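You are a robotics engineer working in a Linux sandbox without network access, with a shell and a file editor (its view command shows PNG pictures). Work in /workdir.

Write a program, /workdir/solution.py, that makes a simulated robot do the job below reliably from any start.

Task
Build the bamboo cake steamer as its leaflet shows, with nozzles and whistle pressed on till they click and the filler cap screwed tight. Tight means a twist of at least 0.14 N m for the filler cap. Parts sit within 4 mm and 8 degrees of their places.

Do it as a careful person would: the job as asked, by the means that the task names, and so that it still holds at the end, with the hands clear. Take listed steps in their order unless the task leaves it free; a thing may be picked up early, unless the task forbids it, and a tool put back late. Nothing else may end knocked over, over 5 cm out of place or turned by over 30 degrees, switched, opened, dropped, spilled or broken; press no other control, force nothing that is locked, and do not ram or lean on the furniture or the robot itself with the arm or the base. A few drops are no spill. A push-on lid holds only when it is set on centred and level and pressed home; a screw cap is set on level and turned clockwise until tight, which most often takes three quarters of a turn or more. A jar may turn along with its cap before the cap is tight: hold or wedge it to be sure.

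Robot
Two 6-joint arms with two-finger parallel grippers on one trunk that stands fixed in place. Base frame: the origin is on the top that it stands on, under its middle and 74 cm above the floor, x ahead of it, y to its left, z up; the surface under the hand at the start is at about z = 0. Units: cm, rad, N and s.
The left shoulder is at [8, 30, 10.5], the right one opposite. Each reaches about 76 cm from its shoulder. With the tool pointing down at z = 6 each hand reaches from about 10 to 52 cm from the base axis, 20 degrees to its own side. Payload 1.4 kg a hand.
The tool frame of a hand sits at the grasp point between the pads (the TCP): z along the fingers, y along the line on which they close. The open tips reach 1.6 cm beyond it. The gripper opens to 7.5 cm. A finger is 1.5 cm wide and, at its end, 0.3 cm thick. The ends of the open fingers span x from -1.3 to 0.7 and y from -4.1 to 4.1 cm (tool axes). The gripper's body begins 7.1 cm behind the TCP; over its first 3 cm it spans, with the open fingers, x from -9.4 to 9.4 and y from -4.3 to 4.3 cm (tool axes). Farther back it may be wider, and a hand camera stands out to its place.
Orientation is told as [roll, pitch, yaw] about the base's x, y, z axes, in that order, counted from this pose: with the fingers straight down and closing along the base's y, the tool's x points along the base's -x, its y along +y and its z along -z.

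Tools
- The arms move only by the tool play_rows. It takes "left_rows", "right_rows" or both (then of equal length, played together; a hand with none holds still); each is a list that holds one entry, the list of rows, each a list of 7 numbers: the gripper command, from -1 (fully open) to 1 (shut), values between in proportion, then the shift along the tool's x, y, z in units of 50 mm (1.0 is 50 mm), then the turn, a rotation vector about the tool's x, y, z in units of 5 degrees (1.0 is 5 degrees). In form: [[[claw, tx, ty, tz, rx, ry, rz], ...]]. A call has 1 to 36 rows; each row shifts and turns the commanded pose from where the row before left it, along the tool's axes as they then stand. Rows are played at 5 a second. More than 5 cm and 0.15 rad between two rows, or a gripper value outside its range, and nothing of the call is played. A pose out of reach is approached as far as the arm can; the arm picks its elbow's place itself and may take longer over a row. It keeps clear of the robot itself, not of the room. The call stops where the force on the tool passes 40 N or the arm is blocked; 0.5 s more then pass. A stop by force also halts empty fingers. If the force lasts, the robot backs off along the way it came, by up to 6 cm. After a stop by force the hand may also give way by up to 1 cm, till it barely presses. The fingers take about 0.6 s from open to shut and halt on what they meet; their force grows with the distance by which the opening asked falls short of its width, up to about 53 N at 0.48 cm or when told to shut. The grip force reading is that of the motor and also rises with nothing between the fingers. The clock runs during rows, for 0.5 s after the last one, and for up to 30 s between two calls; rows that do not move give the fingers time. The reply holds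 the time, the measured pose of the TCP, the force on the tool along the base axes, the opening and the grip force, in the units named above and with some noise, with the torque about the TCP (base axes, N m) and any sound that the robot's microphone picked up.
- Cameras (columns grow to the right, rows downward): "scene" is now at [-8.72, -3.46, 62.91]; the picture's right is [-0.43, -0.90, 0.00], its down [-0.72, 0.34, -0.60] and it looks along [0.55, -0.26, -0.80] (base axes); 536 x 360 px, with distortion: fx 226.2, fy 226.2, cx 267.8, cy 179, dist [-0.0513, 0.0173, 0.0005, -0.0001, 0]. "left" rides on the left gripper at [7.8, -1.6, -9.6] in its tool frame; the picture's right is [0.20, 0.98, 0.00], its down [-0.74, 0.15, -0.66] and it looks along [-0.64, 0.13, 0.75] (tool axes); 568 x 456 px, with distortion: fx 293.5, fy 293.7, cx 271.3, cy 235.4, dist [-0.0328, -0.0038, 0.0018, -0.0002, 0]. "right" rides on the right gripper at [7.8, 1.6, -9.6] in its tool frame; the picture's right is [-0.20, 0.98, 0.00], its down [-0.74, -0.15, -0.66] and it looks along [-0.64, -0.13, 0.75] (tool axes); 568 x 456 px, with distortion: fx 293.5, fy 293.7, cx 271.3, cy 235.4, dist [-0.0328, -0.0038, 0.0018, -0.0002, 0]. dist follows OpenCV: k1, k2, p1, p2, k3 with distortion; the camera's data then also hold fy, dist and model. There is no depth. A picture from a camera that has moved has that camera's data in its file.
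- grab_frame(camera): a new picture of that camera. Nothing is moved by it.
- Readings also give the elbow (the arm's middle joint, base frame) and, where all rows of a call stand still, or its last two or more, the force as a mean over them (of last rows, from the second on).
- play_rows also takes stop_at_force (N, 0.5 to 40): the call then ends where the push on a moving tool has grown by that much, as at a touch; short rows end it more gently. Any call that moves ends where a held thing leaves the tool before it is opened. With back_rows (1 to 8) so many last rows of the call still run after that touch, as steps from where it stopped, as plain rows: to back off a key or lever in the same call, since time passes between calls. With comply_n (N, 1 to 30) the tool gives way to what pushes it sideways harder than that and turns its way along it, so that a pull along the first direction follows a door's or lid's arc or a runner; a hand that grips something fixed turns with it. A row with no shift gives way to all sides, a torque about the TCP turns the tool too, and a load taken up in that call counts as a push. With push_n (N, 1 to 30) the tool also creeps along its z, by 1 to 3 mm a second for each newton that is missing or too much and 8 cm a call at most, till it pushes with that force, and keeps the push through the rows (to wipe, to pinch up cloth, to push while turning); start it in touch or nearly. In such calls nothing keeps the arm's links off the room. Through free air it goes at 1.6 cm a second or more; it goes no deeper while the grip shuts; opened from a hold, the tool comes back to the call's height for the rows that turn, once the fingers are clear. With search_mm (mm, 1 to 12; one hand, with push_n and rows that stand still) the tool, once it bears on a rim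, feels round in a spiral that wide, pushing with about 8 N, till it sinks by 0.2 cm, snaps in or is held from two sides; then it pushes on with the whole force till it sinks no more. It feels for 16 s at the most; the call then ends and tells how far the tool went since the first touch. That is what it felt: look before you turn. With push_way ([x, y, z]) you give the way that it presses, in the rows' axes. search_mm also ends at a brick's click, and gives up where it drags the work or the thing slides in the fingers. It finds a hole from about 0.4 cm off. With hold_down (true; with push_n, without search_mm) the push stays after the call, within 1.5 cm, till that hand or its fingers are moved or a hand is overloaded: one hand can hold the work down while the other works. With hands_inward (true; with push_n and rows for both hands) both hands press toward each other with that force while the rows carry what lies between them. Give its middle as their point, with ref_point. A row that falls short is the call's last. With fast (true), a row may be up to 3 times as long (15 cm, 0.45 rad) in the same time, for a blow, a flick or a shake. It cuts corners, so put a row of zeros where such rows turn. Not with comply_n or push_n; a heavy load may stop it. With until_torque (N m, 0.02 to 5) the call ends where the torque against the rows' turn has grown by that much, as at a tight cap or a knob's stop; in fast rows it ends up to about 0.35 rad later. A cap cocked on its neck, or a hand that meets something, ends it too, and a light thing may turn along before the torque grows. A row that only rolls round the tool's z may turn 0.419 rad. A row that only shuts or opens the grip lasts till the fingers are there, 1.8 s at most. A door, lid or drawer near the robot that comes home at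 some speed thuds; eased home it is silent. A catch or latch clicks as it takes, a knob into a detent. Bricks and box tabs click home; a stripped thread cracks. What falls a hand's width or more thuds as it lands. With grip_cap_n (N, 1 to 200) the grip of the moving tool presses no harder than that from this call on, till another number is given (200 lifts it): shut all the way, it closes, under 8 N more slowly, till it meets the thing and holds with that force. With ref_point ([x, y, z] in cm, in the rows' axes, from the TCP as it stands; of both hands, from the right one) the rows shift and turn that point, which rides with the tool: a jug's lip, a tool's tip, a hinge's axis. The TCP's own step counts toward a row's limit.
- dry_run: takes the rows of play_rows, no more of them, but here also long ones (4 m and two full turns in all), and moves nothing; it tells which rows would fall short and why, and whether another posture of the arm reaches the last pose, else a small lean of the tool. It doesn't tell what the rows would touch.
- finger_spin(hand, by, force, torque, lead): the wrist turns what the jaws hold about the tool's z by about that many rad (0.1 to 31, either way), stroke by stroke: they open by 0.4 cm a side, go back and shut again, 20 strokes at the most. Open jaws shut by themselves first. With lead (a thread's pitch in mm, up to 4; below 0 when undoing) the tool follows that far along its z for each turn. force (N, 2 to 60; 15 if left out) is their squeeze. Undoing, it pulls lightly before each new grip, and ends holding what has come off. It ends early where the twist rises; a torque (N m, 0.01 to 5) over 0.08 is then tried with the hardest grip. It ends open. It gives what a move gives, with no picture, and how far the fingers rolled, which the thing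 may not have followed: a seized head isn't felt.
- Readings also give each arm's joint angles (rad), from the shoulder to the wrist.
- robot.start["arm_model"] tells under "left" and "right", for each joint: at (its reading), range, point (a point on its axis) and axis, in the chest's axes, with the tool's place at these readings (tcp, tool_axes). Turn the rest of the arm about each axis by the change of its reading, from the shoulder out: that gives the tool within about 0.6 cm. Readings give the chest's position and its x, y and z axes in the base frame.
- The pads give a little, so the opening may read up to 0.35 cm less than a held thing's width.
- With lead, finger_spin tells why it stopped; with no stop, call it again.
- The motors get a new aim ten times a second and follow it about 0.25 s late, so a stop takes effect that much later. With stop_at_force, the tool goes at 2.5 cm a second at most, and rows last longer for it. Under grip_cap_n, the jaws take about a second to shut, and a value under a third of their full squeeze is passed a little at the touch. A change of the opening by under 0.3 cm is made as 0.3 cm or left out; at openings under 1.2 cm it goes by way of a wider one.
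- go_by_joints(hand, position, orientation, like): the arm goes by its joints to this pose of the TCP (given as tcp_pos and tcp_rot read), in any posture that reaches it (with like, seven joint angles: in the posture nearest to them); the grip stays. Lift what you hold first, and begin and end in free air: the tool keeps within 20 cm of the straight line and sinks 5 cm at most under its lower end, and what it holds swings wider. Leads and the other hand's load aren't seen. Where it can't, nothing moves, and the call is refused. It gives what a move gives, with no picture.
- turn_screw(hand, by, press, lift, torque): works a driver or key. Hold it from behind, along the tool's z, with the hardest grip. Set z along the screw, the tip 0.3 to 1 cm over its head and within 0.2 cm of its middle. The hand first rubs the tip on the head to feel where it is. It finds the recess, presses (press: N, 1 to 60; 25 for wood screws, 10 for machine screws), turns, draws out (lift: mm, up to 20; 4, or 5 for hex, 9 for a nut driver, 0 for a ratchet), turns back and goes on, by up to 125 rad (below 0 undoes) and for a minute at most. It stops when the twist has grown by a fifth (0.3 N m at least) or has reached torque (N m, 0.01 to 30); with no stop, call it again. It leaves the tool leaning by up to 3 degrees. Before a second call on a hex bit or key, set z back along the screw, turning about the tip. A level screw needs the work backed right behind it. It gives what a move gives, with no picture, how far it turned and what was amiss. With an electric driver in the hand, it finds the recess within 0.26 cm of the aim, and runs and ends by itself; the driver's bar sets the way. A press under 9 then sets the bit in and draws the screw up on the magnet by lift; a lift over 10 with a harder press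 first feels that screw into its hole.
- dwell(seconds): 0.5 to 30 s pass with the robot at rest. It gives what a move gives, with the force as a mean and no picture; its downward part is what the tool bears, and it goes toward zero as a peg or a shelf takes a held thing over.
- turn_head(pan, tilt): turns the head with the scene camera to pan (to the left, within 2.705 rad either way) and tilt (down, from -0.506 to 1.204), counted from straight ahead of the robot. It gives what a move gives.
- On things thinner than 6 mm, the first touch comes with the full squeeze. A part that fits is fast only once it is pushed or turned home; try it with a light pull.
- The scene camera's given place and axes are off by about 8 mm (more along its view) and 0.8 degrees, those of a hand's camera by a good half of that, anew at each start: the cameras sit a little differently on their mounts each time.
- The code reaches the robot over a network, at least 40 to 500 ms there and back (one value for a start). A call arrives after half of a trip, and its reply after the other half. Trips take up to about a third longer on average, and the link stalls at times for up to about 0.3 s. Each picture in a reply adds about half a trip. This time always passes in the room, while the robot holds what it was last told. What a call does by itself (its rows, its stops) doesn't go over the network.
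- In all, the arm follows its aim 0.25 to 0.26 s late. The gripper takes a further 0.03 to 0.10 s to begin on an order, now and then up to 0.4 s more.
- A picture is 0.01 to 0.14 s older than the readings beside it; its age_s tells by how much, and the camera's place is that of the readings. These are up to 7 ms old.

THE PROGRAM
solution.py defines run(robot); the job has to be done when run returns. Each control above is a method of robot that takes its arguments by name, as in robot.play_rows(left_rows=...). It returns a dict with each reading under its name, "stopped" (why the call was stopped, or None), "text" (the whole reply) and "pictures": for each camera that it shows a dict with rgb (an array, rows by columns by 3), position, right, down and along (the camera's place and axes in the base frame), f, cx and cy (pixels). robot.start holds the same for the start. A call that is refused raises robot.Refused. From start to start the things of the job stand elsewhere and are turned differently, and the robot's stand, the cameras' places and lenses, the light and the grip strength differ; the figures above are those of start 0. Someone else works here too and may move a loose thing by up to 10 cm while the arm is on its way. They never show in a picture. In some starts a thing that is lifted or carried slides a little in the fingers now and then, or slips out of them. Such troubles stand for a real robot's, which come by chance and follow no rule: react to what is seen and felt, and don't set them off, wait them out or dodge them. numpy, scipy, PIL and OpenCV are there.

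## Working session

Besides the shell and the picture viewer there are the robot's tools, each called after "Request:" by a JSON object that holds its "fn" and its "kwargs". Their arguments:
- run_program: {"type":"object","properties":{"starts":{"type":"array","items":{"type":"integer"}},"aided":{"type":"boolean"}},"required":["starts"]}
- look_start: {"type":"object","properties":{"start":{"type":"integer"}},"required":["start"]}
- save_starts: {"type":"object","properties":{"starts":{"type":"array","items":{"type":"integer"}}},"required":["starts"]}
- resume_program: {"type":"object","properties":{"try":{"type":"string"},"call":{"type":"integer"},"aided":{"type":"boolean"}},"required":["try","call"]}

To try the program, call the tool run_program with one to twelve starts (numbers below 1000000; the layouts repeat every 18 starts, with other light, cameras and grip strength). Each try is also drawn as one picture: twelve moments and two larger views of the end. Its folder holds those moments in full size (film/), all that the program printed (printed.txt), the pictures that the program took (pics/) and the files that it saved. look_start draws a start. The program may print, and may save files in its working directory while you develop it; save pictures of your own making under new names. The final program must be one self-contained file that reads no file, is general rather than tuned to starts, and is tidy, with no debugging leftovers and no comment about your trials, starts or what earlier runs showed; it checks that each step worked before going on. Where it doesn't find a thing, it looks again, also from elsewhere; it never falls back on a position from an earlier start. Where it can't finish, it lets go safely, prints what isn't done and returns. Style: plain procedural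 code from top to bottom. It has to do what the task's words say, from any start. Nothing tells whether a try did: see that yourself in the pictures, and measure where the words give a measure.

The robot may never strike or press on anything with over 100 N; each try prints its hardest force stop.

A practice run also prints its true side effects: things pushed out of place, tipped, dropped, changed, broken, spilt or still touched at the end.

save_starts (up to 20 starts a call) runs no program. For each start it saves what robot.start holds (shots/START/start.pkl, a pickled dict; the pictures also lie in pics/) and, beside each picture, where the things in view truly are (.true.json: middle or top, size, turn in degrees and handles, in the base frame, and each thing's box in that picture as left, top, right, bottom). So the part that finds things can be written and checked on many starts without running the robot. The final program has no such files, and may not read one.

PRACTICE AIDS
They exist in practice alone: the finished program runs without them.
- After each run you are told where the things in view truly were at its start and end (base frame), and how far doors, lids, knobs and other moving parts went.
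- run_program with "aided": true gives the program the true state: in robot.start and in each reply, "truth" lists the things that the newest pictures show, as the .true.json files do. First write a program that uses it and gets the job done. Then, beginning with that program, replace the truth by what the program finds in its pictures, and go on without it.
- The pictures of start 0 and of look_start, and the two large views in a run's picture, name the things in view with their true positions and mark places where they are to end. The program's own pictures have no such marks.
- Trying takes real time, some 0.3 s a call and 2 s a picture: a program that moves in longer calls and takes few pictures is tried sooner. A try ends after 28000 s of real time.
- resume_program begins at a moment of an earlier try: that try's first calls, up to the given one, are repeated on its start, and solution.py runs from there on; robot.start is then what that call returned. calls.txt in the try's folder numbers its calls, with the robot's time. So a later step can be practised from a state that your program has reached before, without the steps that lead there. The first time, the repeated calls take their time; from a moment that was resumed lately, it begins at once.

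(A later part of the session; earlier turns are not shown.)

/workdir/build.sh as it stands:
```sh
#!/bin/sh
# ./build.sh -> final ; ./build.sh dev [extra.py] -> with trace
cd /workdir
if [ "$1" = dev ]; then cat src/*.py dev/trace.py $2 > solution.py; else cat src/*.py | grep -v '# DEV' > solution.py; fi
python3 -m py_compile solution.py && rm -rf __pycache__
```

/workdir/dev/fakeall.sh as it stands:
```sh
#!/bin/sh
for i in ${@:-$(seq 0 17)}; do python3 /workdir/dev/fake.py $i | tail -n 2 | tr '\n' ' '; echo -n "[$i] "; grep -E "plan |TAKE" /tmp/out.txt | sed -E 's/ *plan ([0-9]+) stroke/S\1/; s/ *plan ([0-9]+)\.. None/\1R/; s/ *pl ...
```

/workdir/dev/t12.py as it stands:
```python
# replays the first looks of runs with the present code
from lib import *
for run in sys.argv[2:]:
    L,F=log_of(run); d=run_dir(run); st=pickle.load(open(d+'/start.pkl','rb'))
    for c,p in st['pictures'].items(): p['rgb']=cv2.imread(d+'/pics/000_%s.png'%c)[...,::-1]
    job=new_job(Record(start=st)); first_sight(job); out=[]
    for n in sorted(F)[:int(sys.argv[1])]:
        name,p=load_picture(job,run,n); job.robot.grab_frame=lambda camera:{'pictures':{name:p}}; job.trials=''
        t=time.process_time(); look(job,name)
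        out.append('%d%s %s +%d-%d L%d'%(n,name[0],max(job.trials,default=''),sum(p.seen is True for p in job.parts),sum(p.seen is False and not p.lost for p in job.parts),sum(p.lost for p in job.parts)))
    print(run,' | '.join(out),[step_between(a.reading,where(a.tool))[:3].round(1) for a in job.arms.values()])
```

```bash
cd /workdir && cat src/h_job.py; W=200 dev/ev.sh 038_start220 165 245 | tr '|' '\n'; echo; W=200 dev/ev.sh 038_start220 420 495 | tr '|' '\n'
```

```text
# ---------------------------------------------------------------- the job

HANDOVER = 8
MOST_STEPS = 100
PATIENCE = 3600
MOST_STEPS, PATIENCE = 50, 1700  # DEV

# How far from an arm's foot each kind of part is set on the deck with ease.
EASY_REACH = {"whistle": 48, "cap": 43, "nozzle": 48, "rod": 44, "cup": 48, "tube": 46, "stopper": 42}
STEAMER_ROOM = Record(pieces=[], blocks=[box((-12.7, 12.7), (-7.7, 7.7), (0, 8.3)), box((-12, 12), (-6, 6), (0, 16.5))])


def parts_of(job, kind):
    return [part for part in job.parts if part.kind == kind]


def survey(job):
    """Looks at the bench from above, with the arms out of the way."""
    for arm in sorted(job.arms.values(), key=lambda arm: arm is not job.busy):
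        park(job, arm)
    return look(job, "scene")


def first_sight(job):
    """Learns the cameras' mounts and colour casts, and the lie of the bench, from the pictures at the start."""
    start = job.robot.start["pictures"]
    pads = np.array(list(itertools.product((-2, -1, 0), (-3.9, 3.9), (-4, -3, -2, -1))), float)
    for hand, arm in job.arms.items():
        view = make_view(job, hand, start[hand])
        measure_fingers(job, view)
        learn_cast(job, view, apply(where(arm.tool), pads), "finger")
    learn_cast(job, make_view(job, "scene", start["scene"]), NEAR_BENCH, "bench")
    job.overviews.append(make_view(job, "scene", start["scene"]))
    map_floor(job)


def sees(job, arm, kind, aside):
    """Has a hand look at the parts of a kind, or at their tray. True if it makes out one of them."""
    places = [where(part)[:3, 3] for part in parts_of(job, kind) if not part.lost]
    if not places and kind in job.floor.tray_of:
        places = FLOOR_CELLS[job.floor.tray_of[kind]]
    if len(places) == 0 or not look_at(job, [arm], np.mean(places, 0) + UP * SHAPES[kind].height, aside):
        return False
    return any(part.seen for part in parts_of(job, kind))


def get_bearings(job):
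    """Finds the parts from above, then has each hand look at them from several sides to learn its arm's errors."""
    for arm in job.arms.values():
        park(job, arm, arm.joints[0] if arm.hand == "left" else min(arm.joints[0], 0))
    park(job, job.arms["left"])
    for swing in (0.0, 55 * DEG):
        if any(part.lost for part in job.parts):
            park(job, job.arms["right"], swing)
            look(job, "scene")
    for hand, subjects in (("left", ("deck", "boiler")), ("right", ("stopper", "boiler"))):
        arm = job.arms[hand]
        for kind, aside in zip(np.repeat(subjects, 2), (0.0, 0.6, 0.6, -0.6)):
            if not sees(job, arm, kind, aside):
                survey(job)
                sees(job, arm, kind, aside / 2)
        set_opening(job, arm, 2.5)
        measure_fingers(job, look(job, hand))
    map_floor(job)
    job.oriented = True


def hunt(job, part):
    """Looks for a lost part from above, then with the hands: first near where it was and where the head cannot see."""
    part.hunts += 1
    overview = survey(job)
    spots = FLOOR_CELLS[::3, ::3][job.floor.bench[::3, ::3]]
    spots[:, 2] = ground_height(job, spots) * bool(part.dropped)
    spots = spots[(spots[:, 0] < job.floor.back) & (room_at(job, spots, [part]) > 1.5)] + 2 * UP
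    apart = length(spots[:, None] - spots)
    hints = likely_spots(job, overview, part, np.eye(4))
    hints = hints[hints[:, 0] < job.floor.back - 4]
    tray = FLOOR_CELLS[job.floor.tray_of["stopper"]].mean(0)
    home = where(job.boiler)[:3, 3] if part.kind in ("tube", *LARGE) else tray
    odds = np.where(unhidden(job, overview, spots), 1.0, 6.0)
    odds += np.minimum(np.sum(length(spots[:, None] - hints) < 4, 1), 20)
    odds *= 0.05 + np.exp(-(length(spots - home) / 35) ** 2)
    if part.pose[:3, 3].any():
        trail = np.linspace(*part.dropped, 9) if part.dropped else part.pose[None, :3, 3]
        near = np.exp(-(length((spots[:, None] - trail)[..., :2]).min(1) / 11) ** 2)
        odds += near * (20 * odds + 10) / part.hunts
    for _ in range(8 * min(part.hunts, 2)):
        if not part.lost:
            return
        best = np.argmax(odds * (np.exp(-(apart / 7) ** 2) @ odds))
        view = look_at(job, job.arms.values(), spots[best], job.chance.uniform(-0.8, 0.8))
        odds[apart[best] < 5] *= 0.3
        if view:
            odds[unhidden(job, view, spots) & (length(spots - where(view.camera)[:3, 3]) < 35)] *= 0.2


def reach_cost(job, pose):
    """How hard the arms would find it to build on a deck at this pose, handing parts over where they must."""
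    total = 0
    for kind, easy in EASY_REACH.items():
        places = {"whistle": [WHISTLE_AT], "cap": [NECK_AT], "rod": [HOLDER_AT]}.get(kind, STUBS_AT)
        for part, place in zip(parts_of(job, kind), apply(pose, places)):
            spans = np.array([length((place - foot)[:2]) for foot in ARM_FOOT.values()])
            fetch = np.array([length(where(part)[:3, 3] - foot) * (not part.lost) for foot in ARM_FOOT.values()])
            total += np.min(np.clip((fetch - 50) / 4, 0, 2) + ((spans - np.clip(spans, 22, easy)) / 4) ** 2)
    return total


def free_seats(job, kind):
    """The empty seats for a kind of part: each is a pose on another part, its base."""
    step = STEPS[kind]
    taken = [part.seat for part in parts_of(job, kind) if part.seat]
    return [Record(base=base, pose=pose, cost=reach_cost(job, where(base) @ pose) if kind == "deck" else 0)
            for base in parts_of(job, step.base) for pose in step.poses
            if not any(seat.base is base and np.allclose(seat.pose, pose) for seat in taken)]


def spare_spots(job, part, arms):
    """A few free, level spots within the reach of these arms, the best first."""
    radius = SHAPES[part.kind].radius
    level = [cv2.distanceTransform(np.uint8(cells), cv2.DIST_L2, 5) for cells in (job.floor.bare, job.floor.trays)]
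    spots = FLOOR_CELLS[np.maximum(*level) > min(radius + 2.5, np.max(level) - 1)]
    spots[:, 2] = TRAY_FLOOR * on_map(job.floor.trays, spots)
    spans = np.array([length(spots - arm.foot.pose[:3, 3]) for arm in arms])
    room = np.min([room_at(job, spots, [part]), spots[:, 1] - job.floor.right - 6, job.floor.back - spots[:, 0]], 0)
    costs = np.sum((spans - np.clip(spans, 24, 38)) ** 2, 0) / 30 + 9 * (spots[:, 0] < 9)
    costs += np.clip(radius + 6 - room, 0, None) ** 2 + 0.1 * part.fallen * np.clip(13 - room, 0, None) ** 2
    costs += length(spots - where(part)[:3, 3]) / 30
    costs += sum(6 * (length((spots - pose[:3, 3])[:, :2]) < 6) for arm in arms for pose in arm.setbacks)
    best = []
    for _ in range(4):
        best.append(spots[costs.argmin()])
        costs += 20 * (length(spots - best[-1]) < 8)
    return np.array(best)


def spare_place(job, part, arms):
    return Record(base=None, pose=upright(spare_spots(job, part, arms)[0], yaw_of(where(part))))


def plan(job, parts, seats):
    """Chooses the next part, its seat, the arm and the grip. No seat: the part is to be set down and taken anew."""
    kind, arms = parts[0].kind, list(job.arms.values())
    taking = np.array([[taking_costs(job, arm, part, holds(kind)) for part in parts] for arm in arms])
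    setting = np.array([[setting_costs(job, arm, kind, place_of(seat) @ holds(kind)) + seat.cost
                         for seat in seats] for arm in arms])
    if kind != "deck":
        setting = setting.min(-1, keepdims=True)
    direct = taking[:, :, None] + setting[:, None]
    relayed = taking[:, :, None] + setting.min((0, -1, -2), keepdims=True)[:, None] + HANDOVER
    costs = np.minimum(direct, relayed) + np.reshape([arm is not job.busy for arm in arms], (2, 1, 1, 1, 1))
    table = costs.min((0, 3, 4))
    part, seat = min(zip(*linear_sum_assignment(np.minimum(table, 3 * TOO_HARD))), key=lambda pair: table[pair])
    if table[part, seat] - seats[seat].cost > 2 * TOO_HARD:
        if parts[part].parent is None:
            lose(job, parts[part])
        raise Setback(f"no arm gets the {kind} to its place")
    arm, tilt, yaw = np.unravel_index(costs[:, part, seat].argmin(), costs[:, part, seat].shape)
    choice = arm, part, seat, tilt, yaw
    job.cost = table[part, seat]  # DEV
    return arms[arm], parts[part], holds(kind)[tilt, yaw], seats[seat] if direct[choice] < relayed[choice] else None


def fit(job, kind):
    """Brings one more part of this kind to its seat, or nearer to it."""
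    loose = [part for part in parts_of(job, kind) if part.seat is None and known(part)]
    if not loose:
        raise Setback(f"a {kind} is nowhere to be seen")
    arm, part, hold, seat = plan(job, [part for part in loose if part.parent] or loose, free_seats(job, kind))
    if part is job.deck and not part.dropped:
        planned = where(job.boiler)
        look_at(job, [arm], planned[:3, 3] + UP * BOILER_SIZE[2], wanted=job.boiler)
        if job.boiler.lost or length(step_between(planned, where(job.boiler))) > 1.5:
            raise Setback("the boiler is not where it was")
    take(job, arm, part, hold)
    if part is job.deck:
        look(job, "scene")
    set_down(job, arm, seat or spare_place(job, part, job.arms.values()))


def hemmed_in(job, part):
    """Whether a part stands so near the boiler that the steamer, once it has grown, would bar every grip on it."""
    if part.parent or part.lost or part.kind in LARGE or gap_to(STEAMER_ROOM, where(job.boiler), part.pose[:3, 3]) > 10:
        return False
    for arm in job.arms.values():
        hold, balls = holds(part.kind), hand_balls(arm, open_for(job, part))
        gaps = gap_to(STEAMER_ROOM, where(job.boiler), apply(part.pose @ hold, balls[:, :3])) - balls[:, 3]
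        if np.any((gaps.min(-1) > 0.5) & (taking_costs(job, arm, part, hold) < 25)):
            return False
    return True


def move_aside(job, part):
    """Sets a part down where there is more room round it."""
    part.cleared = True
    arms = list(job.arms.values())
    costs = np.array([taking_costs(job, arm, part, holds(part.kind)) for arm in arms])
    arm, tilt, yaw = np.unravel_index(costs.argmin(), costs.shape)
    if costs.min() < TOO_HARD:
        take(job, arms[arm], part, holds(part.kind)[tilt, yaw])
        set_down(job, arms[arm], spare_place(job, part, arms))


def free_hands(job):
    """Puts back what a hand still holds after a setback: where it came from or, failing that, on a free spot."""
    for arm in job.arms.values():
        if arm.held and not grips(arm, arm.held):
            let_fall(job, arm)
        elif arm.held and arm.held.fallen:
            set_upright(job, arm)
        elif arm.held:
            origin, arm.held.origin = arm.held.origin, None
            set_down(job, arm, origin or spare_place(job, arm.held, [arm]))


def put_down(job):
    """Lowers what a hand still holds till it touches, and lets go of it."""
    for arm in job.arms.values():
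        if arm.held:
            shift(job, arm, raised(where(arm.tool), -1 - where(arm.held)[2, 3]), pace=0.5, stop_at_force=4)
            let_fall(job, arm)


def still_to_do(job):
    """What the leaflet still asks for, in its order."""
    tasks = []
    for kind in STEPS:
        tasks += [kind for part in parts_of(job, kind) if part.seat is None]
        tasks += ["tightening"] * (kind == "cap" and not job.tight)
    return tasks


def next_step(job):
    """Finds what is lost, stands up what has fallen, and does the next thing that the leaflet asks for."""
    task = still_to_do(job)[0]
    free_hands(job)
    if not job.oriented:
        get_bearings(job)
    for part in job.parts:
        if part.lost and (not part.hunts or part.kind in (task, *LARGE)):
            hunt(job, part)
    if not known(job.boiler):
        raise Setback("the boiler is nowhere to be seen")
    for part in known_parts(job):
        if part.fallen:
            return stand_up(job, part)
    for part in job.parts:
        if not part.cleared and part.kind not in (task, "whistle") and hemmed_in(job, part):
            move_aside(job, part)
    if task == "tightening":
        tighten(job)
    else:
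        fit(job, task)


def stand_back(job):
    """Frees the hands and takes them away from the work."""
    if not any(works(free_hands, job) for _ in range(3)):
        works(put_down, job)
    return any(works(survey, job) for _ in range(3))


def inspect(job):
    """Looks the finished steamer over from above, and from close by where a part seems to be missing."""
    survey(job)
    for part in [part for part in job.parts if part.kind in ("rod", "stopper") and part.seen is False]:
        look_at(job, job.arms.values(), where(part)[:3, 3] + UP * (SHAPES[part.kind].height + 1), wanted=part)


def build(job):
    """Goes on step by step till the steamer is built or nothing helps any more."""
    for _ in range(MOST_STEPS):
        if not still_to_do(job) or job.clock > PATIENCE:
            break
        if not works(next_step, job):
            stand_back(job)
        elif not still_to_do(job):
            works(inspect, job)


def run(robot):
    job = new_job(robot)
    first_sight(job)
    build(job)
    tasks = still_to_do(job) + ["clearing the hands"] * (not stand_back(job))
    print("Not done: " + ", ".join(tasks) if tasks else "The steamer is built.")
 rel (-3.2 -3.5 1.0 y170 l0.6)
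==== FIT nozzle call 167
 TAKE right noz15 (20.2 -35.9 0.4 y0 l0.0) grip (20.4 -36.0 3.7 y-20 l165.0)
 lowered 0.9 [ 0.0 -0.0]
 rel (-9.9 -3.6 1.0 y0 l0.5)
==== FIT nozzle call 185
 TAKE right noz19 (13.9 -21.5 -0.0 y20 l0.5) grip (14.1 -21.4 3.3 y20 l165.5)
 lowered 0.8 [ 0.0 -0.0]
 rel (9.9 -3.6 1.0 y-170 l0.6)
==== PLANT cup 13.04734228815865
TAKE right cup16 (9.7 -15.1 -0.0 y12 l0.0) grip (9.9 -14.8 3.1 y52 l155.0)
 SETBACK the cup could not be lined up
lowered 0.5 [-0.0 -0.1]
rel (9.7 -15.1 -0.0 y33 l1.8)
==== FIT cup call 238
 TAKE right cup12 (27.2 -14.2 0.4 y1 l0.0) grip (27.0 -14.4 3.5 y41 l160.0)
```

```bash
cd /workdir && for s in 219 220 231 222 226 225; do echo == $s; grep -E "PLANT|SETBACK|TAKE" runs/038_start$s/out.txt | cut -c1-130; done
```

```text
== 219
 TAKE left dec1 (24.93 44.46 0.41 y-94 l0.0) grip (25.82 44.39 4.36 y-4 l160.0)
 TAKE right whi4 (48.39 -18.42 0.40 y-1 l0.0) grip (48.09 -18.52 5.34 y19 l160.0)
==== PLANT nozzle 13.632212406570657
TAKE right noz11 (22.46 -21.30 0.40 y0 l0.0) grip (22.53 -20.93 3.72 y80 l155.0)
 TAKE left noz19 (18.96 -6.25 0.00 y-0 l0.0) grip (18.88 -6.03 3.37 y-70 l165.0)
 TAKE left noz7 (7.88 -7.19 -0.00 y0 l0.0) grip (7.92 -6.96 3.37 y-100 l165.0)
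 TAKE right noz15 (25.48 -31.21 0.41 y-0 l0.0) grip (25.72 -31.21 3.78 y-0 l165.0)
 TAKE right noz11 (14.73 -29.03 0.00 y-120 l0.3) grip (14.90 -29.19 3.37 y-40 l164.9)
==== PLANT cup 14.551983310838601
TAKE right cup12 (32.58 -23.98 0.39 y-11 l0.0) grip (32.58 -23.60 3.51 y89 l155.0)
 TAKE right cup16 (32.41 -31.10 0.40 y9 l0.0) grip (32.10 -31.09 3.55 y-1 l160.0)
 TAKE right cup20 (32.45 -9.46 0.39 y-1 l0.0) grip (32.21 -9.66 3.54 y39 l160.0)
 TAKE left cup8 (32.43 -16.71 0.41 y-1 l0.0) grip (32.24 -16.37 3.53 y-61 l155.0)
 TAKE right cup12 (15.63 -29.09 0.07 y-130 l2.4) grip (15.93 -29.12 3.23 y-30 l164.1)
 TAKE left cup12 (14.03 -3.13 0.04 y1 l1.8) grip (14.06 -2.79 3.18 y-79 l159.5)
== 220
 TAKE left dec1 (22.14 42.67 0.42 y-92 l0.0) grip (23.08 42.79 4.36 y-32 l160.0)
 TAKE right whi4 (43.38 -23.31 0.40 y-0 l0.0) grip (42.87 -23.40 5.24 y10 l145.0)
==== PLANT nozzle 13.092025104177921
TAKE right noz19 (14.09 -21.59 0.00 y0 l0.0) grip (14.45 -21.46 3.32 y20 l155.0)
 SETBACK the nozzle could not be lined up
 TAKE right noz7 (20.37 -12.31 0.41 y0 l0.0) grip (20.22 -12.49 3.78 y50 l165.0)
 TAKE right noz11 (24.12 -20.82 0.40 y4 l0.0) grip (24.31 -20.69 3.77 y34 l165.0)
 TAKE right noz15 (20.26 -35.97 0.40 y0 l0.0) grip (20.48 -36.05 3.77 y-20 l165.0)
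 TAKE right noz19 (13.97 -21.52 -0.02 y20 l0.5) grip (14.16 -21.45 3.35 y20 l165.5)
==== PLANT cup 13.014734228815865
TAKE right cup16 (9.73 -15.13 -0.01 y12 l0.0) grip (9.97 -14.83 3.10 y52 l155.0)
 SETBACK the cup could not be lined up
 TAKE right cup12 (27.24 -14.29 0.41 y1 l0.0) grip (27.01 -14.49 3.55 y41 l160.0)
 TAKE right cup8 (27.59 -27.33 0.37 y-8 l0.0) grip (27.35 -27.34 3.54 y2 l165.0)
  SETBACK things have changed round the cup
 TAKE right cup20 (27.18 -36.00 0.38 y4 l0.0) grip (26.97 -35.78 3.53 y-46 l160.0)
 TAKE right cup8 (27.65 -20.59 0.40 y-8 l0.0) grip (27.36 -20.71 3.55 y22 l160.0)
 TAKE right cup16 (9.73 -15.10 -0.09 y33 l1.7) grip (9.81 -14.79 3.07 y83 l163.5)
 TAKE left cup16 (11.97 -8.14 -0.05 y43 l1.3) grip (12.02 -7.80 3.09 y-87 l159.5)
== 231
 TAKE left dec1 (24.57 42.49 0.41 y-85 l0.0) grip (25.51 42.42 4.36 y35 l160.0)
 TAKE right whi4 (48.54 -17.91 0.40 y-1 l0.0) grip (48.25 -18.02 5.35 y19 l160.0)
==== PLANT nozzle 12.912211991096319
TAKE right noz15 (13.83 -20.02 0.00 y-0 l0.0) grip (14.12 -19.78 3.32 y40 l155.0)
 TAKE left noz7 (26.49 -10.99 0.40 y1 l0.0) grip (26.34 -10.81 3.77 y-49 l165.0)
  SETBACK things have changed round the nozzle
 TAKE left noz11 (33.46 -8.14 0.40 y7 l0.0) grip (33.47 -7.90 3.76 y-93 l165.0)
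 TAKE left noz7 (23.87 -17.02 0.39 y1 l0.0) grip (23.76 -16.74 3.74 y-69 l160.0)
 TAKE right noz19 (25.66 -30.83 0.40 y-0 l0.0) grip (25.88 -30.88 3.77 y-10 l165.0)
 TAKE right noz15 (15.34 -29.26 -0.00 y-70 l0.6) grip (15.51 -29.44 3.37 y-40 l164.7)
 TAKE right noz15 (25.01 -8.02 0.42 y-10 l0.3) grip (24.83 -8.26 3.77 y50 l160.2)
==== PLANT cup 13.606717346317689
TAKE right cup20 (25.90 -24.37 0.40 y-1 l0.0) grip (26.03 -24.02 3.52 y69 l155.0)
 TAKE right cup12 (14.54 -6.87 -0.02 y15 l0.0) grip (14.41 -7.15 3.13 y65 l160.0)
 TAKE right cup8 (32.70 -30.80 0.40 y4 l0.0) grip (32.32 -30.83 3.52 y4 l155.0)
 TAKE left cup16 (32.06 -13.86 0.40 y-3 l0.0) grip (31.91 -13.59 3.55 y-63 l160.0)
 TAKE right cup20 (16.17 -29.09 -0.06 y-100 l1.6) grip (16.38 -29.30 3.11 y-30 l164.0)
 TAKE left cup20 (9.00 -9.99 -0.05 y-70 l1.0) grip (9.18 -10.05 3.12 y-10 l165.8)
== 222
 TAKE left dec1 (24.25 47.55 0.41 y-92 l0.0) grip (25.19 47.67 4.35 y-32 l160.0)
 TAKE right whi4 (48.34 -17.56 0.40 y-0 l0.0) grip (47.85 -17.74 5.24 y20 l145.0)
==== PLANT nozzle 13.427376410838415
TAKE right noz7 (23.91 -20.71 0.40 y0 l0.0) grip (24.04 -20.35 3.72 y70 l155.0)
 TAKE right noz19 (15.88 -6.21 0.02 y-1 l0.0) grip (15.80 -6.43 3.39 y69 l165.0)
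 TAKE right noz15 (30.75 -21.84 0.42 y4 l0.0) grip (30.45 -21.91 3.76 y14 l160.0)
 TAKE right noz11 (25.38 -30.46 0.41 y1 l0.0) grip (25.62 -30.46 3.78 y1 l165.0)
 TAKE right noz7 (15.56 -28.75 0.01 y-120 l0.4) grip (15.76 -28.90 3.37 y-40 l164.7)
==== PLANT cup 13.385185270375894
TAKE right cup20 (17.38 -12.51 -0.01 y1 l0.0) grip (17.75 -12.44 3.10 y11 l155.0)
 TAKE right cup12 (32.44 -12.27 0.40 y3 l0.0) grip (32.18 -12.44 3.55 y33 l160.0)
 TAKE right cup16 (32.38 -30.47 0.41 y7 l0.0) grip (32.07 -30.45 3.55 y-3 l160.0)
 TAKE right cup8 (10.06 -13.55 -0.01 y-7 l0.0) grip (10.13 -13.33 3.16 y73 l165.0)
 TAKE right cup8 (13.97 -0.08 -0.08 y-97 l0.7) grip (13.86 -0.41 3.06 y73 l159.3)
 TAKE right cup20 (16.54 -28.79 -0.07 y-40 l0.3) grip (16.72 -28.91 3.11 y-30 l165.3)
 TAKE left cup20 (14.90 -0.00 0.07 y-29 l1.4) grip (14.73 0.19 3.22 y-59 l161.0)
== 226
 TAKE left dec1 (28.22 46.18 0.41 y-96 l0.0) grip (29.17 46.23 4.36 y-36 l160.0)
 TAKE right whi4 (48.27 -18.02 0.40 y-0 l0.0) grip (47.73 -18.22 5.19 y20 l140.0)
==== PLANT nozzle 12.863121625231196
TAKE right noz11 (23.11 -20.35 0.40 y0 l0.0) grip (23.40 -20.11 3.72 y40 l155.0)
 TAKE left noz15 (23.04 -11.98 0.41 y-0 l0.0) grip (22.93 -11.69 3.75 y-70 l160.0)
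 TAKE right noz7 (25.15 -30.74 0.40 y0 l0.0) grip (25.38 -30.74 3.77 y0 l165.0)
 TAKE right noz11 (17.24 -28.82 0.01 y-80 l0.1) grip (17.41 -28.97 3.38 y-40 l165.1)
 TAKE right noz19 (16.86 -20.88 0.02 y-4 l0.0) grip (17.09 -20.81 3.39 y16 l165.0)
==== PLANT cup 13.133109286818424
TAKE right cup8 (10.15 -7.19 -0.02 y-5 l0.0) grip (10.37 -6.88 3.10 y55 l155.0)
 TAKE right cup12 (32.16 -22.13 0.39 y5 l0.0) grip (31.86 -22.21 3.54 y15 l160.0)
 TAKE right cup20 (30.90 -8.08 0.40 y6 l0.0) grip (30.69 -8.30 3.55 y46 l160.0)
 TAKE right cup16 (32.22 -30.74 0.39 y1 l0.0) grip (31.77 -30.75 3.47 y1 l150.0)
 TAKE right cup8 (18.08 -28.73 -0.04 y-90 l2.5) grip (18.31 -29.01 3.12 y-40 l162.8)
 TAKE left cup8 (16.95 -3.11 -0.08 y60 l1.8) grip (16.93 -2.79 3.06 y-70 l160.0)
== 225
 TAKE left dec1 (23.88 36.10 0.40 y-94 l0.0) grip (24.78 36.08 4.34 y-14 l160.0)
 TAKE right whi4 (42.34 -27.82 0.39 y-0 l0.0) grip (42.03 -27.82 5.34 y-0 l160.0)
==== PLANT nozzle 13.405120423006176
TAKE right noz11 (23.66 -19.17 0.42 y3 l0.0) grip (24.03 -19.21 3.74 y-7 l155.0)
 SETBACK the nozzle could not be lined up
 TAKE right noz15 (19.65 -40.55 0.40 y-0 l0.0) grip (19.87 -40.63 3.77 y-20 l165.0)
 TAKE right noz19 (17.52 -36.38 0.40 y-2 l0.0) grip (17.66 -36.56 3.76 y-52 l165.0)
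 TAKE right noz7 (19.38 -30.36 0.41 y3 l0.0) grip (19.59 -30.46 3.78 y-27 l165.0)
 TAKE right noz11 (23.56 -19.23 0.47 y34 l0.1) grip (23.76 -19.10 3.83 y34 l164.9)
==== PLANT cup 13.992322207268378
TAKE right cup8 (26.49 -26.15 0.41 y-5 l0.1) grip (26.59 -25.78 3.52 y75 l155.0)
 TAKE right cup20 (26.61 -40.50 0.42 y11 l0.0) grip (26.37 -40.31 3.56 y-39 l160.0)
 TAKE right cup16 (26.54 -33.36 0.38 y-3 l0.3) grip (26.75 -33.40 3.55 y-13 l165.2)
 TAKE right cup8 (16.59 -28.44 0.02 y-110 l1.3) grip (16.84 -28.62 3.19 y-30 l163.8)
 TAKE left cup12 (11.60 -16.58 -0.03 y15 l0.0) grip (11.82 -16.52 3.14 y15 l165.0)
```

```bash
cd /workdir && cp -r src /tmp/src_038 && ./build.sh && awk 'length>120{print FILENAME": "FNR}' solution.py; python3 -m pyflakes solution.py 2>&1 | head; grep -n -E "DEV|truth|pickle|open\(" solution.py | head; python3 - <<'E'
import ast,re
s=open('/workdir/solution.py').read()
t=ast.parse(s)
names=[]
for n in t.body:
    if isinstance(n,(ast.FunctionDef,ast.ClassDef)): names.append(n.name)
    elif isinstance(n,ast.Assign):
        for tg in n.targets:
            for x in ast.walk(tg):
                if isinstance(x,ast.Name): names.append(x.id)
    elif isinstance(n,(ast.Import,ast.ImportFrom)):
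        for a in n.names: names.append(a.asname or a.name)
for nm in names:
    if len(re.findall(r'\b'+nm+r'\b',s))<2: print('unused',nm)
# unused locals / args
for f in ast.walk(t):
    if isinstance(f,ast.FunctionDef):
        st={x.id for x in ast.walk(f) if isinstance(x,ast.Name) and isinstance(x.ctx,ast.Store)}|{a.arg for a in f.args.args}
        ld={x.id for x in ast.walk(f) if isinstance(x,ast.Name) and isinstance(x.ctx,ast.Load)}
        if st-ld-{'_'}: print(f.name, st-ld-{'_'})
# attributes stored and never loaded
stA={x.attr for x in ast.walk(t) if isinstance(x,ast.Attribute) and isinstance(x.ctx,ast.Store)}
ldA={x.attr for x in ast.walk(t) if isinstance(x,ast.Attribute) and isinstance(x.ctx,ast.Load)}
kw={k.arg for x in ast.walk(t) if isinstance(x,ast.Call) and getattr(x.func,'id','')=='Record' for k in x.keywords}
print((stA|kw)-ldA)
E
wc -l solution.py; cat dev/pre.sh; dev/pre.sh 3
```

```text
python3.13: No module named pyflakes
set()
2120 solution.py
#!/bin/sh
# preflight of the built solution.py
cd /workdir/dev && BUILT=1 python3 t12.py 8 014_start24 2>&1 | tail -n 4 | cut -c1-250; grep -q "DEV TRACE" ../solution.py && ./fakeall.sh ${1:-2} 2>&1 | tail -n 4 | cut -c1-200
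014_start24 4s  +21-0 L0 | 6l  +3-0 L0 | 8l  +4-0 L0 | 10l  +3-0 L0 | 12l  +3-0 L0 | 14l  +3-0 L0 | 17r  +0-0 L0 | 19r  +0-0 L0 [array([-1. ,  0.3, -0.8]), array([0., 0., 0.])]
```

```bash
cd /workdir && cat src/f_motion.py
```

```text
# ---------------------------------------------------------------- moving the arms

FULL_OPENING = 7.5
TOO_HARD = 60
WRIST_MOTOR = 6.3
FINGER_BALLS = 16
SHELF_HEIGHT = 48
ROW_UNITS = np.repeat([5, 5 * DEG], 3)

# Rods (start, end, radius) round each arm's foot, which the robot does not let a hand enter.
FOOT_GUARD = [(np.array([0, -7.5, 2.3]), np.array([0, 7.5, 2.3]), 4.8), (0 * UP, 10 * UP, 6.5)]

# How far each joint has come at the middle of a way: all alike, with the arm's swing last, or with it first.
HALFWAY = np.array([[0.5] * 6, [0.15] + [1.0] * 5, [0.85] + [0.0] * 5])


class Setback(Exception):
    """A step did not work out and has to be tried anew."""


def works(action, job, *arguments):
    """Tries an action. After a setback, the arm at work shuns for a while the pose that it was making for."""
    try:
        action(job, *arguments)
    except Setback as setback:
        print("Setback:", setback)
        if job.busy:
            job.busy.setbacks = job.busy.setbacks[-15:] + [job.busy.goal]
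        return False
    return True


def other_arm(job, arm):
    return job.arms["left" if arm.hand == "right" else "right"]


def note(job, reply):
    """Takes in the readings of a reply."""
    for arm in job.arms.values():
        take_reading(job, arm, tool_reading(reply, arm.hand))
        arm.opening = reply[arm.hand + "_opening"]
        arm.force = np.array(reply.get(arm.hand + "_mean force", reply[arm.hand + "_force"]))
    job.clock = reply["clock"]
    job.clicked |= "snap" in str(reply.get("heard"))
    return reply


def play(job, arm, commands, **options):
    """Takes an arm through commanded poses, one a row, and gives the last reply."""
    rows = []
    for pose in commands:
        step = step_between(np.eye(4), inverse(arm.command) @ pose)
        count = int(max(length(step[:3]) / 4.9, length(step[3:]) / 0.148)) + 1
        rows += [[float(arm.claw), *map(float, step / count / ROW_UNITS)]] * count
        arm.command = pose
    for first in range(0, len(rows), 36):
        try:
            reply = note(job, job.robot.play_rows(**{arm.hand + "_rows": [rows[first:first + 36]]}, **options))
        except job.robot.Refused:
            arm.command = arm.reading
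            raise Setback("the robot refused a move") from None
        if cut_short(reply) or "push_n" in options:
            arm.command = arm.reading
            break
    return reply


def in_reach(job, arm, commands):
    """Asks the robot whether an arm can go through commanded poses and keep clear of the robot's own body."""
    poses = [arm.command, *commands]
    steps = [step_between(np.eye(4), inverse(start) @ end) for start, end in zip(poses, poses[1:])]
    rows = [[float(arm.claw), *map(float, step / ROW_UNITS)] for step in steps]
    try:
        return "fall short" not in job.robot.dry_run(**{arm.hand + "_rows": [rows]})["text"]
    except job.robot.Refused:
        return False


def cut_short(reply):
    return reply["stopped"] or "out of reach" in reply["text"]


def set_opening(job, arm, opening, **options):
    arm.claw = 1 - 2 * min(opening, FULL_OPENING) / FULL_OPENING
    return play(job, arm, [arm.command] * 3, **options)


def glide(job, arm, poses, **options):
    """Takes the tool through true poses, one a row, allowing for how far it now trails its command."""
    steps = [step_between(arm.reading, reading_for(arm, pose)) for pose in poses]
    return play(job, arm, [nudged(arm.command, step) for step in steps], **options)


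def shift(job, arm, goal, pace=1.2, rest=1, **options):
    """Moves the tool straight to a true pose."""
    start = where(arm.tool)
    step = step_between(start, goal)
    count = int(max(length(step[:3]) / pace, length(step[3:]) / 0.08)) + 1
    return glide(job, arm, [nudged(start, step * min(i / count, 1)) for i in range(1, count + rest + 1)], **options)


def strain(arm, poses):
    """0 for poses that the arm reaches with ease, over TOO_HARD for those that it does not reach."""
    joints, reach = true_joints(arm, poses)
    joints = joints - arm.wrist.errors[:6]
    room = np.minimum(joints - JOINT_LOW, JOINT_HIGH - joints).min(-1)
    return TOO_HARD * (np.clip((0.15 - room) / 0.12, 0, 9) ** 4 + np.clip((3 - reach) / 2.4, 0, 9) ** 4)


def hand_balls(arm, opening):
    """Balls (x, y, z, radius) that cover the fingers, the gripper and its camera."""
    finger = np.array([(0.2, 0.1, 1.1, 0.45), (-0.6, 0.1, 0.6, 0.45), (0.2, 0.2, -0.6, 0.55), (-2, 0.1, -1, 0.55),
                       (0, 0.7, -2.8, 0.8), (-3.8, 0.2, -3, 0.7), (-0.3, 1.3, -5.2, 1.3), (-5.5, 0.6, -5.5, 1.2)])
    body = [(x, y, -8, 1.8) for x in (-0.3, -4, -7.8) for y in (-3, 0, 3)]
    body += [(-4.4, 0, -12, 4), (-4.4, 0, -16.6, 4.5), (4, arm.mount[1, 3] / 2, -13, 1.5)]
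    camera = np.r_[arm.mount[:3, 3] - arm.mount[:3, 2], 2.2]
    return np.vstack([(finger + (0, opening / 2, 0, 0)) * (1, side, 1, 1) for side in (-1, 1)] + [body, camera])


def load_balls(part):
    """Balls (x, y, z, radius) that cover a held part, in the tool's frame."""
    form = SHAPES[part.kind]
    if part.kind in LARGE:
        rim = form.edges[::5, :3]
        points, radius = np.vstack([rim, rim * (1, 1, 0), rim[::2] * (0.5, 0.5, 0)]), 0.2
    else:
        points, radius = np.outer(np.linspace(0.6 * form.radius, form.height - 1, 3), UP), form.radius
    return np.c_[apply(part.pose, points), np.full(len(points), radius)]


def gap_to_rod(points, start, end):
    along = np.clip(np.sum((points - start) * (end - start), -1) / np.sum((end - start) ** 2, -1), 0, 1)
    return length(points - start - along[..., None] * (end - start))


def crowding(job, arm, poses, balls, margin, but, other_tool, leeway=0.0):
    """For each tool pose, how much nearer than the margin the arm comes to the things, the walls, the shelf over
    the bench, the other arm and itself. The leeway is granted toward what is only roughly known."""
    _, links, directions = arm_chain(true_joints(arm, poses)[0])
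    links[..., 4, :] += WRIST_MOTOR * directions[..., 4, :]
    links = apply(arm.foot.pose, links)
    forearm = np.linspace(links[..., 2, :], links[..., 3, :], 4, axis=-2)
    points = np.concatenate([apply(poses, balls[:, :3]), forearm, links[..., 4:5, :]], -2)
    radii = np.r_[balls[:, 3], 5, 4, 4, 4.5, 3.8]
    x, y, z = np.moveaxis(points, -1, 0)
    exact = [z] + [gap_to(form, pose, points) for form, pose in standing_things(job, but)]
    rough = [y - job.floor.right - 1.5, job.floor.back + 0.3 * z - x]
    rough += 3 * [np.maximum(job.floor.back - 6 - x, SHELF_HEIGHT - z)]
    rough.append(np.min([gap_to_rod(points, start, end) - radius - 1.7
                         for start, end, radius in arm_rods(other_arm(job, arm), other_tool)], 0))
    gaps = [np.min(gap - radii, -1) for gap in exact] + [np.min(gap - radii, -1) + leeway for gap in rough]
    own = gap_to_rod(points[..., :len(balls), :], links[..., 1:2, :], links[..., 2:3, :]) - 4.5
    gaps.append(np.min(own - balls[:, 3], -1) + leeway)
    return np.sum(np.clip(margin - np.array(gaps), 0, None) ** 2, 0)


def refusal_odds(arm, poses, balls):
    """From 0 to 1, how likely the robot is to refuse tool poses in which it reckons the hand near an arm's foot."""
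    readings = pose_of(ARM_FOOT[arm.hand]) @ arm_chain(true_joints(arm, poses)[0] - arm.wrist.errors[:6])[0]
    points = apply(readings, balls[:, :3])
    gaps = [gap_to_rod(points - foot, start, end) - radius - balls[:, 3]
            for foot in ARM_FOOT.values() for start, end, radius in FOOT_GUARD]
    return np.clip(0.5 - np.min(gaps, (0, -1)) / 3, 0, 1)


def ways_up(arm, pose):
    """Joint angles for poses ever higher above this one, drawn in and tilted as far as the reach asks."""
    out = unit((pose[:3, 3] - arm.foot.pose[:3, 3]) * (1, 1, 0))
    ease = np.arange(12.0)
    low, high = JOINT_LOW + arm.wrist.errors[:6] + 0.12, JOINT_HIGH + arm.wrist.errors[:6] - 0.12
    ways = [true_joints(arm, pose)[0]]
    for height, inward in ((3, 0), (6, 0), (10, 0), (14, 0), (19, 0), (0, 10), (15, 10)):
        poses = pose_of(pose[:3, 3] + height * UP - np.outer(inward + 0.7 * ease, out),
                        turn(np.outer(4 * DEG * ease, np.cross(out, UP))) @ pose[:3, :3])
        ways.append(np.clip(true_joints(arm, poses[np.argmin(strain(arm, poses) + 0.3 * ease)])[0], low, high))
    return ways


def routes(job, arm, goal):
    """The few best ways to a goal: joint angles, closely spaced, and whether the way keeps clear of everything."""
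    start, other_tool = where(arm.tool), where(other_arm(job, arm).tool)
    hand = hand_balls(arm, arm.opening if arm.held else FULL_OPENING * (1 - arm.claw) / 2)
    balls = np.vstack([hand, load_balls(arm.held)]) if arm.held else hand
    ups, downs = np.array(ways_up(arm, start)), np.array(ways_up(arm, goal))

    def cost(first, last, count):
        joints = np.linspace(first, last, count, axis=-2)
        poses = arm.foot.pose @ arm_chain(joints)[0]
        steps = np.diff(poses[..., :3, 3], axis=-2)
        way = length(steps).sum(-1) + 6 * length(last - first)
        near = crowding(job, arm, poses, balls, 3, [arm.held], other_tool).mean(-1)
        low = np.sum(np.clip(11 - poses[..., 1:, 2, 3], 0, None) * length(steps[..., :2]), -1)
        return way * (1 + 2 * near) + 0.25 * low

    middles = ups[:, None] + (downs - ups[:, None]) * HALFWAY[:, None, None]
    costs = cost(ups[:, None], middles, 12) + cost(middles, downs, 12)
    costs += cost(ups[0], ups, 7)[:, None] + cost(downs, downs[0], 7)
    for index in costs.argsort(axis=None)[[0, 1, 3, 7, 15]]:
        manner, up, down = np.unravel_index(index, costs.shape)
        corners = [ups[0], ups[up], middles[manner, up, down], downs[down], downs[0]]
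        joints = np.vstack([np.linspace(first, last, 45) for first, last in zip(corners, corners[1:])])
        overlap = crowding(job, arm, arm.foot.pose @ arm_chain(joints)[0], balls, 0, [arm.held], other_tool, 1.2)
        job.overlap = overlap.max(), overlap[0], overlap[-1]  # DEV
        yield joints, np.sqrt(overlap.max()) < 0.1 + np.sqrt(overlap[0])


def commands_along(arm, joints, pace):
    """Commanded poses along a route that start gently, go on at this pace and come to rest."""
    poses = arm.foot.pose @ arm_chain(joints)[0]
    turns = length(turn_vector(poses[1:, :3, :3] @ np.swapaxes(poses[:-1, :3, :3], 1, 2)))
    effort = np.r_[0, np.cumsum(np.maximum(length(np.diff(poses[:, :3, 3], axis=0)), 30 * turns) / pace)]
    count = int(effort[-1]) + 3
    speeds = np.minimum(np.minimum(np.arange(count) + 1, count - np.arange(count)), 3)
    marks = np.cumsum([*speeds, 0, 0]) / speeds.sum() * effort[-1]
    joints = np.transpose([np.interp(marks, effort, angles) for angles in joints.T])
    return [reading_for(arm, pose) for pose in arm.foot.pose @ arm_chain(joints)[0]]


def clear_way(job, arm, goal, pace, onward):
    """Commanded poses along the best route that touches nothing and from whose end the onward poses are in reach."""
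    for joints, clear in routes(job, arm, goal):
        commands = commands_along(arm, joints, pace)
        samples = commands[::-(len(commands) // 32 + 1)][::-1]
        if clear and in_reach(job, arm, samples + [reading_for(arm, pose) for pose in onward]):
            return commands
    return None


def travel(job, arm, goal, opening=FULL_OPENING, pace=3.5, onward=(), groping=False):
    """Moves the tool through free air to a true pose. Where no way is surely clear, it may grope along the best."""
    arm.goal = goal
    if length(arm.force) < 3 and length(step_between(arm.command, arm.reading) * (1, 1, 1, 20, 20, 20)) > 0.5:
        arm.command = arm.reading
    if not arm.held and opening < arm.opening - 0.5:
        set_opening(job, arm, opening)
    elif not arm.held:
        arm.claw = 1 - 2 * opening / FULL_OPENING
    commands = clear_way(job, arm, goal, pace, onward)
    if commands:
        reply = play(job, arm, commands)
    elif groping:
        reply = play(job, arm, commands_along(arm, next(routes(job, arm, goal))[0], pace), stop_at_force=10)
    else:
        raise Setback("there is no clear way for the arm")
    if cut_short(reply):
        raise Setback("a move was cut short")
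    if length(arm.command[:3, 3] - arm.reading[:3, 3]) > 1.2:
        raise Setback("the arm fell short of its goal")


def rest_pose(job, arm, swing=None):
    """Where a hand waits: high up and, as far as the wall allows, swung out of the head's view."""
    if swing is None:
        swing = 115 * DEG if arm.hand == "left" else -85 * DEG if job.floor.right < -76 else 0.0
    reach = 42 if swing > 90 * DEG else 34
    place = arm.foot.pose[:3, 3] + (reach * np.cos(swing), reach * np.sin(swing), 27)
    return pose_of(place, tool_axes(swing, 35 * DEG))


def park(job, arm, swing=None):
    """Takes a hand up and away from the work."""
    goal = rest_pose(job, arm, swing)
    if length(goal[:3, 3] - where(arm.tool)[:3, 3]) > 5:
        travel(job, arm, goal, groping=True)


def call_on(job, arm):
    """Gives the bench to one arm."""
    job.busy = arm
    park(job, other_arm(job, arm))


YAWS = np.arange(-180, 180, 10) * DEG


def heading_to(arm, point):
    way = point - arm.foot.pose[:3, 3]
    return np.arctan2(way[..., 1], way[..., 0])


def awkwardness(job, arm, poses, opening, but=(), margin=1.3, aside=0.0):
    """How badly tool poses suit the arm and the things about them. Best are those that are turned by aside from
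    the arm and unlike any at which it met with a setback."""
    twist = wrapped(yaw_of(poses) - heading_to(arm, poses[..., :3, 3]) - aside)
    balls = hand_balls(arm, opening)
    near = crowding(job, arm, poses, balls, margin, but, rest_pose(job, other_arm(job, arm)))
    costs = strain(arm, poses) + twist**2 + 12 * near + 30 * refusal_odds(arm, poses, balls) ** 2
    for pose in arm.setbacks:
        apart = (poses - pose)[..., :3, :] ** 2
        costs = costs + np.exp(-apart[..., 3].sum(-1) / 50) * (4 + 10 * np.exp(-apart[..., :3].sum((-1, -2)) / 0.6))
    return costs


def viewpoint(job, arm, point, aside=0.0):
    """How badly the best view of a point suits an arm, and the tool pose for it."""
    leans, rolls, nods, spans = [grid.ravel() for grid in np.meshgrid(
        np.arange(-5, 46, 10) * DEG, np.arange(-100, 101, 20) * DEG, np.array([15, 27, 40]) * DEG, [22, 27, 34])]
    axes = tool_axes(heading_to(arm, point) + 0 * leans, leans) @ turn(np.outer(-rolls, UP))
    sights = arm.mount[:3, 3] + spans[:, None] * np.c_[-np.sin(nods), 0 * nods, np.cos(nods)]
    poses = pose_of(point - np.einsum("nij,nj->ni", axes, sights), axes)
    eyes = (poses @ arm.mount)[:, :3, 3]
    hidden = np.any([hidden_by(*thing, eyes, point) for thing in standing_things(job)], 0)
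    costs = awkwardness(job, arm, poses, FULL_OPENING, (), 3.5, aside) + 15 * hidden + 0.3 * (spans - 22)
    costs += 3 * abs(nods - 27 * DEG) + 3 * abs(leans - 15 * DEG) + 2 * np.clip(11 - poses[:, 2, 3], 0, None) ** 2
    return costs.min(), poses[costs.argmin()]


def look_at(job, arms, point, aside=0.0, wanted=None):
    """Looks at a point with the hand that gets the best view of it. None if it is beyond all these arms."""
    for _ in range(3):
        views = [(*viewpoint(job, arm, point, aside), arm) for arm in arms]
        cost, pose, arm = min(views, key=lambda view: view[0] + 3 * (view[2] is not job.busy))
        if cost > 40:
            break
        call_on(job, arm)
        if works(travel, job, arm, pose):
            return look(job, arm.hand, wanted)
    return None
```

```bash
cd /workdir && cp solution.py /tmp/final_039.py && md5sum solution.py
```

```text
7716be16d144a13bc4f84b78f7fe4661  solution.py
```

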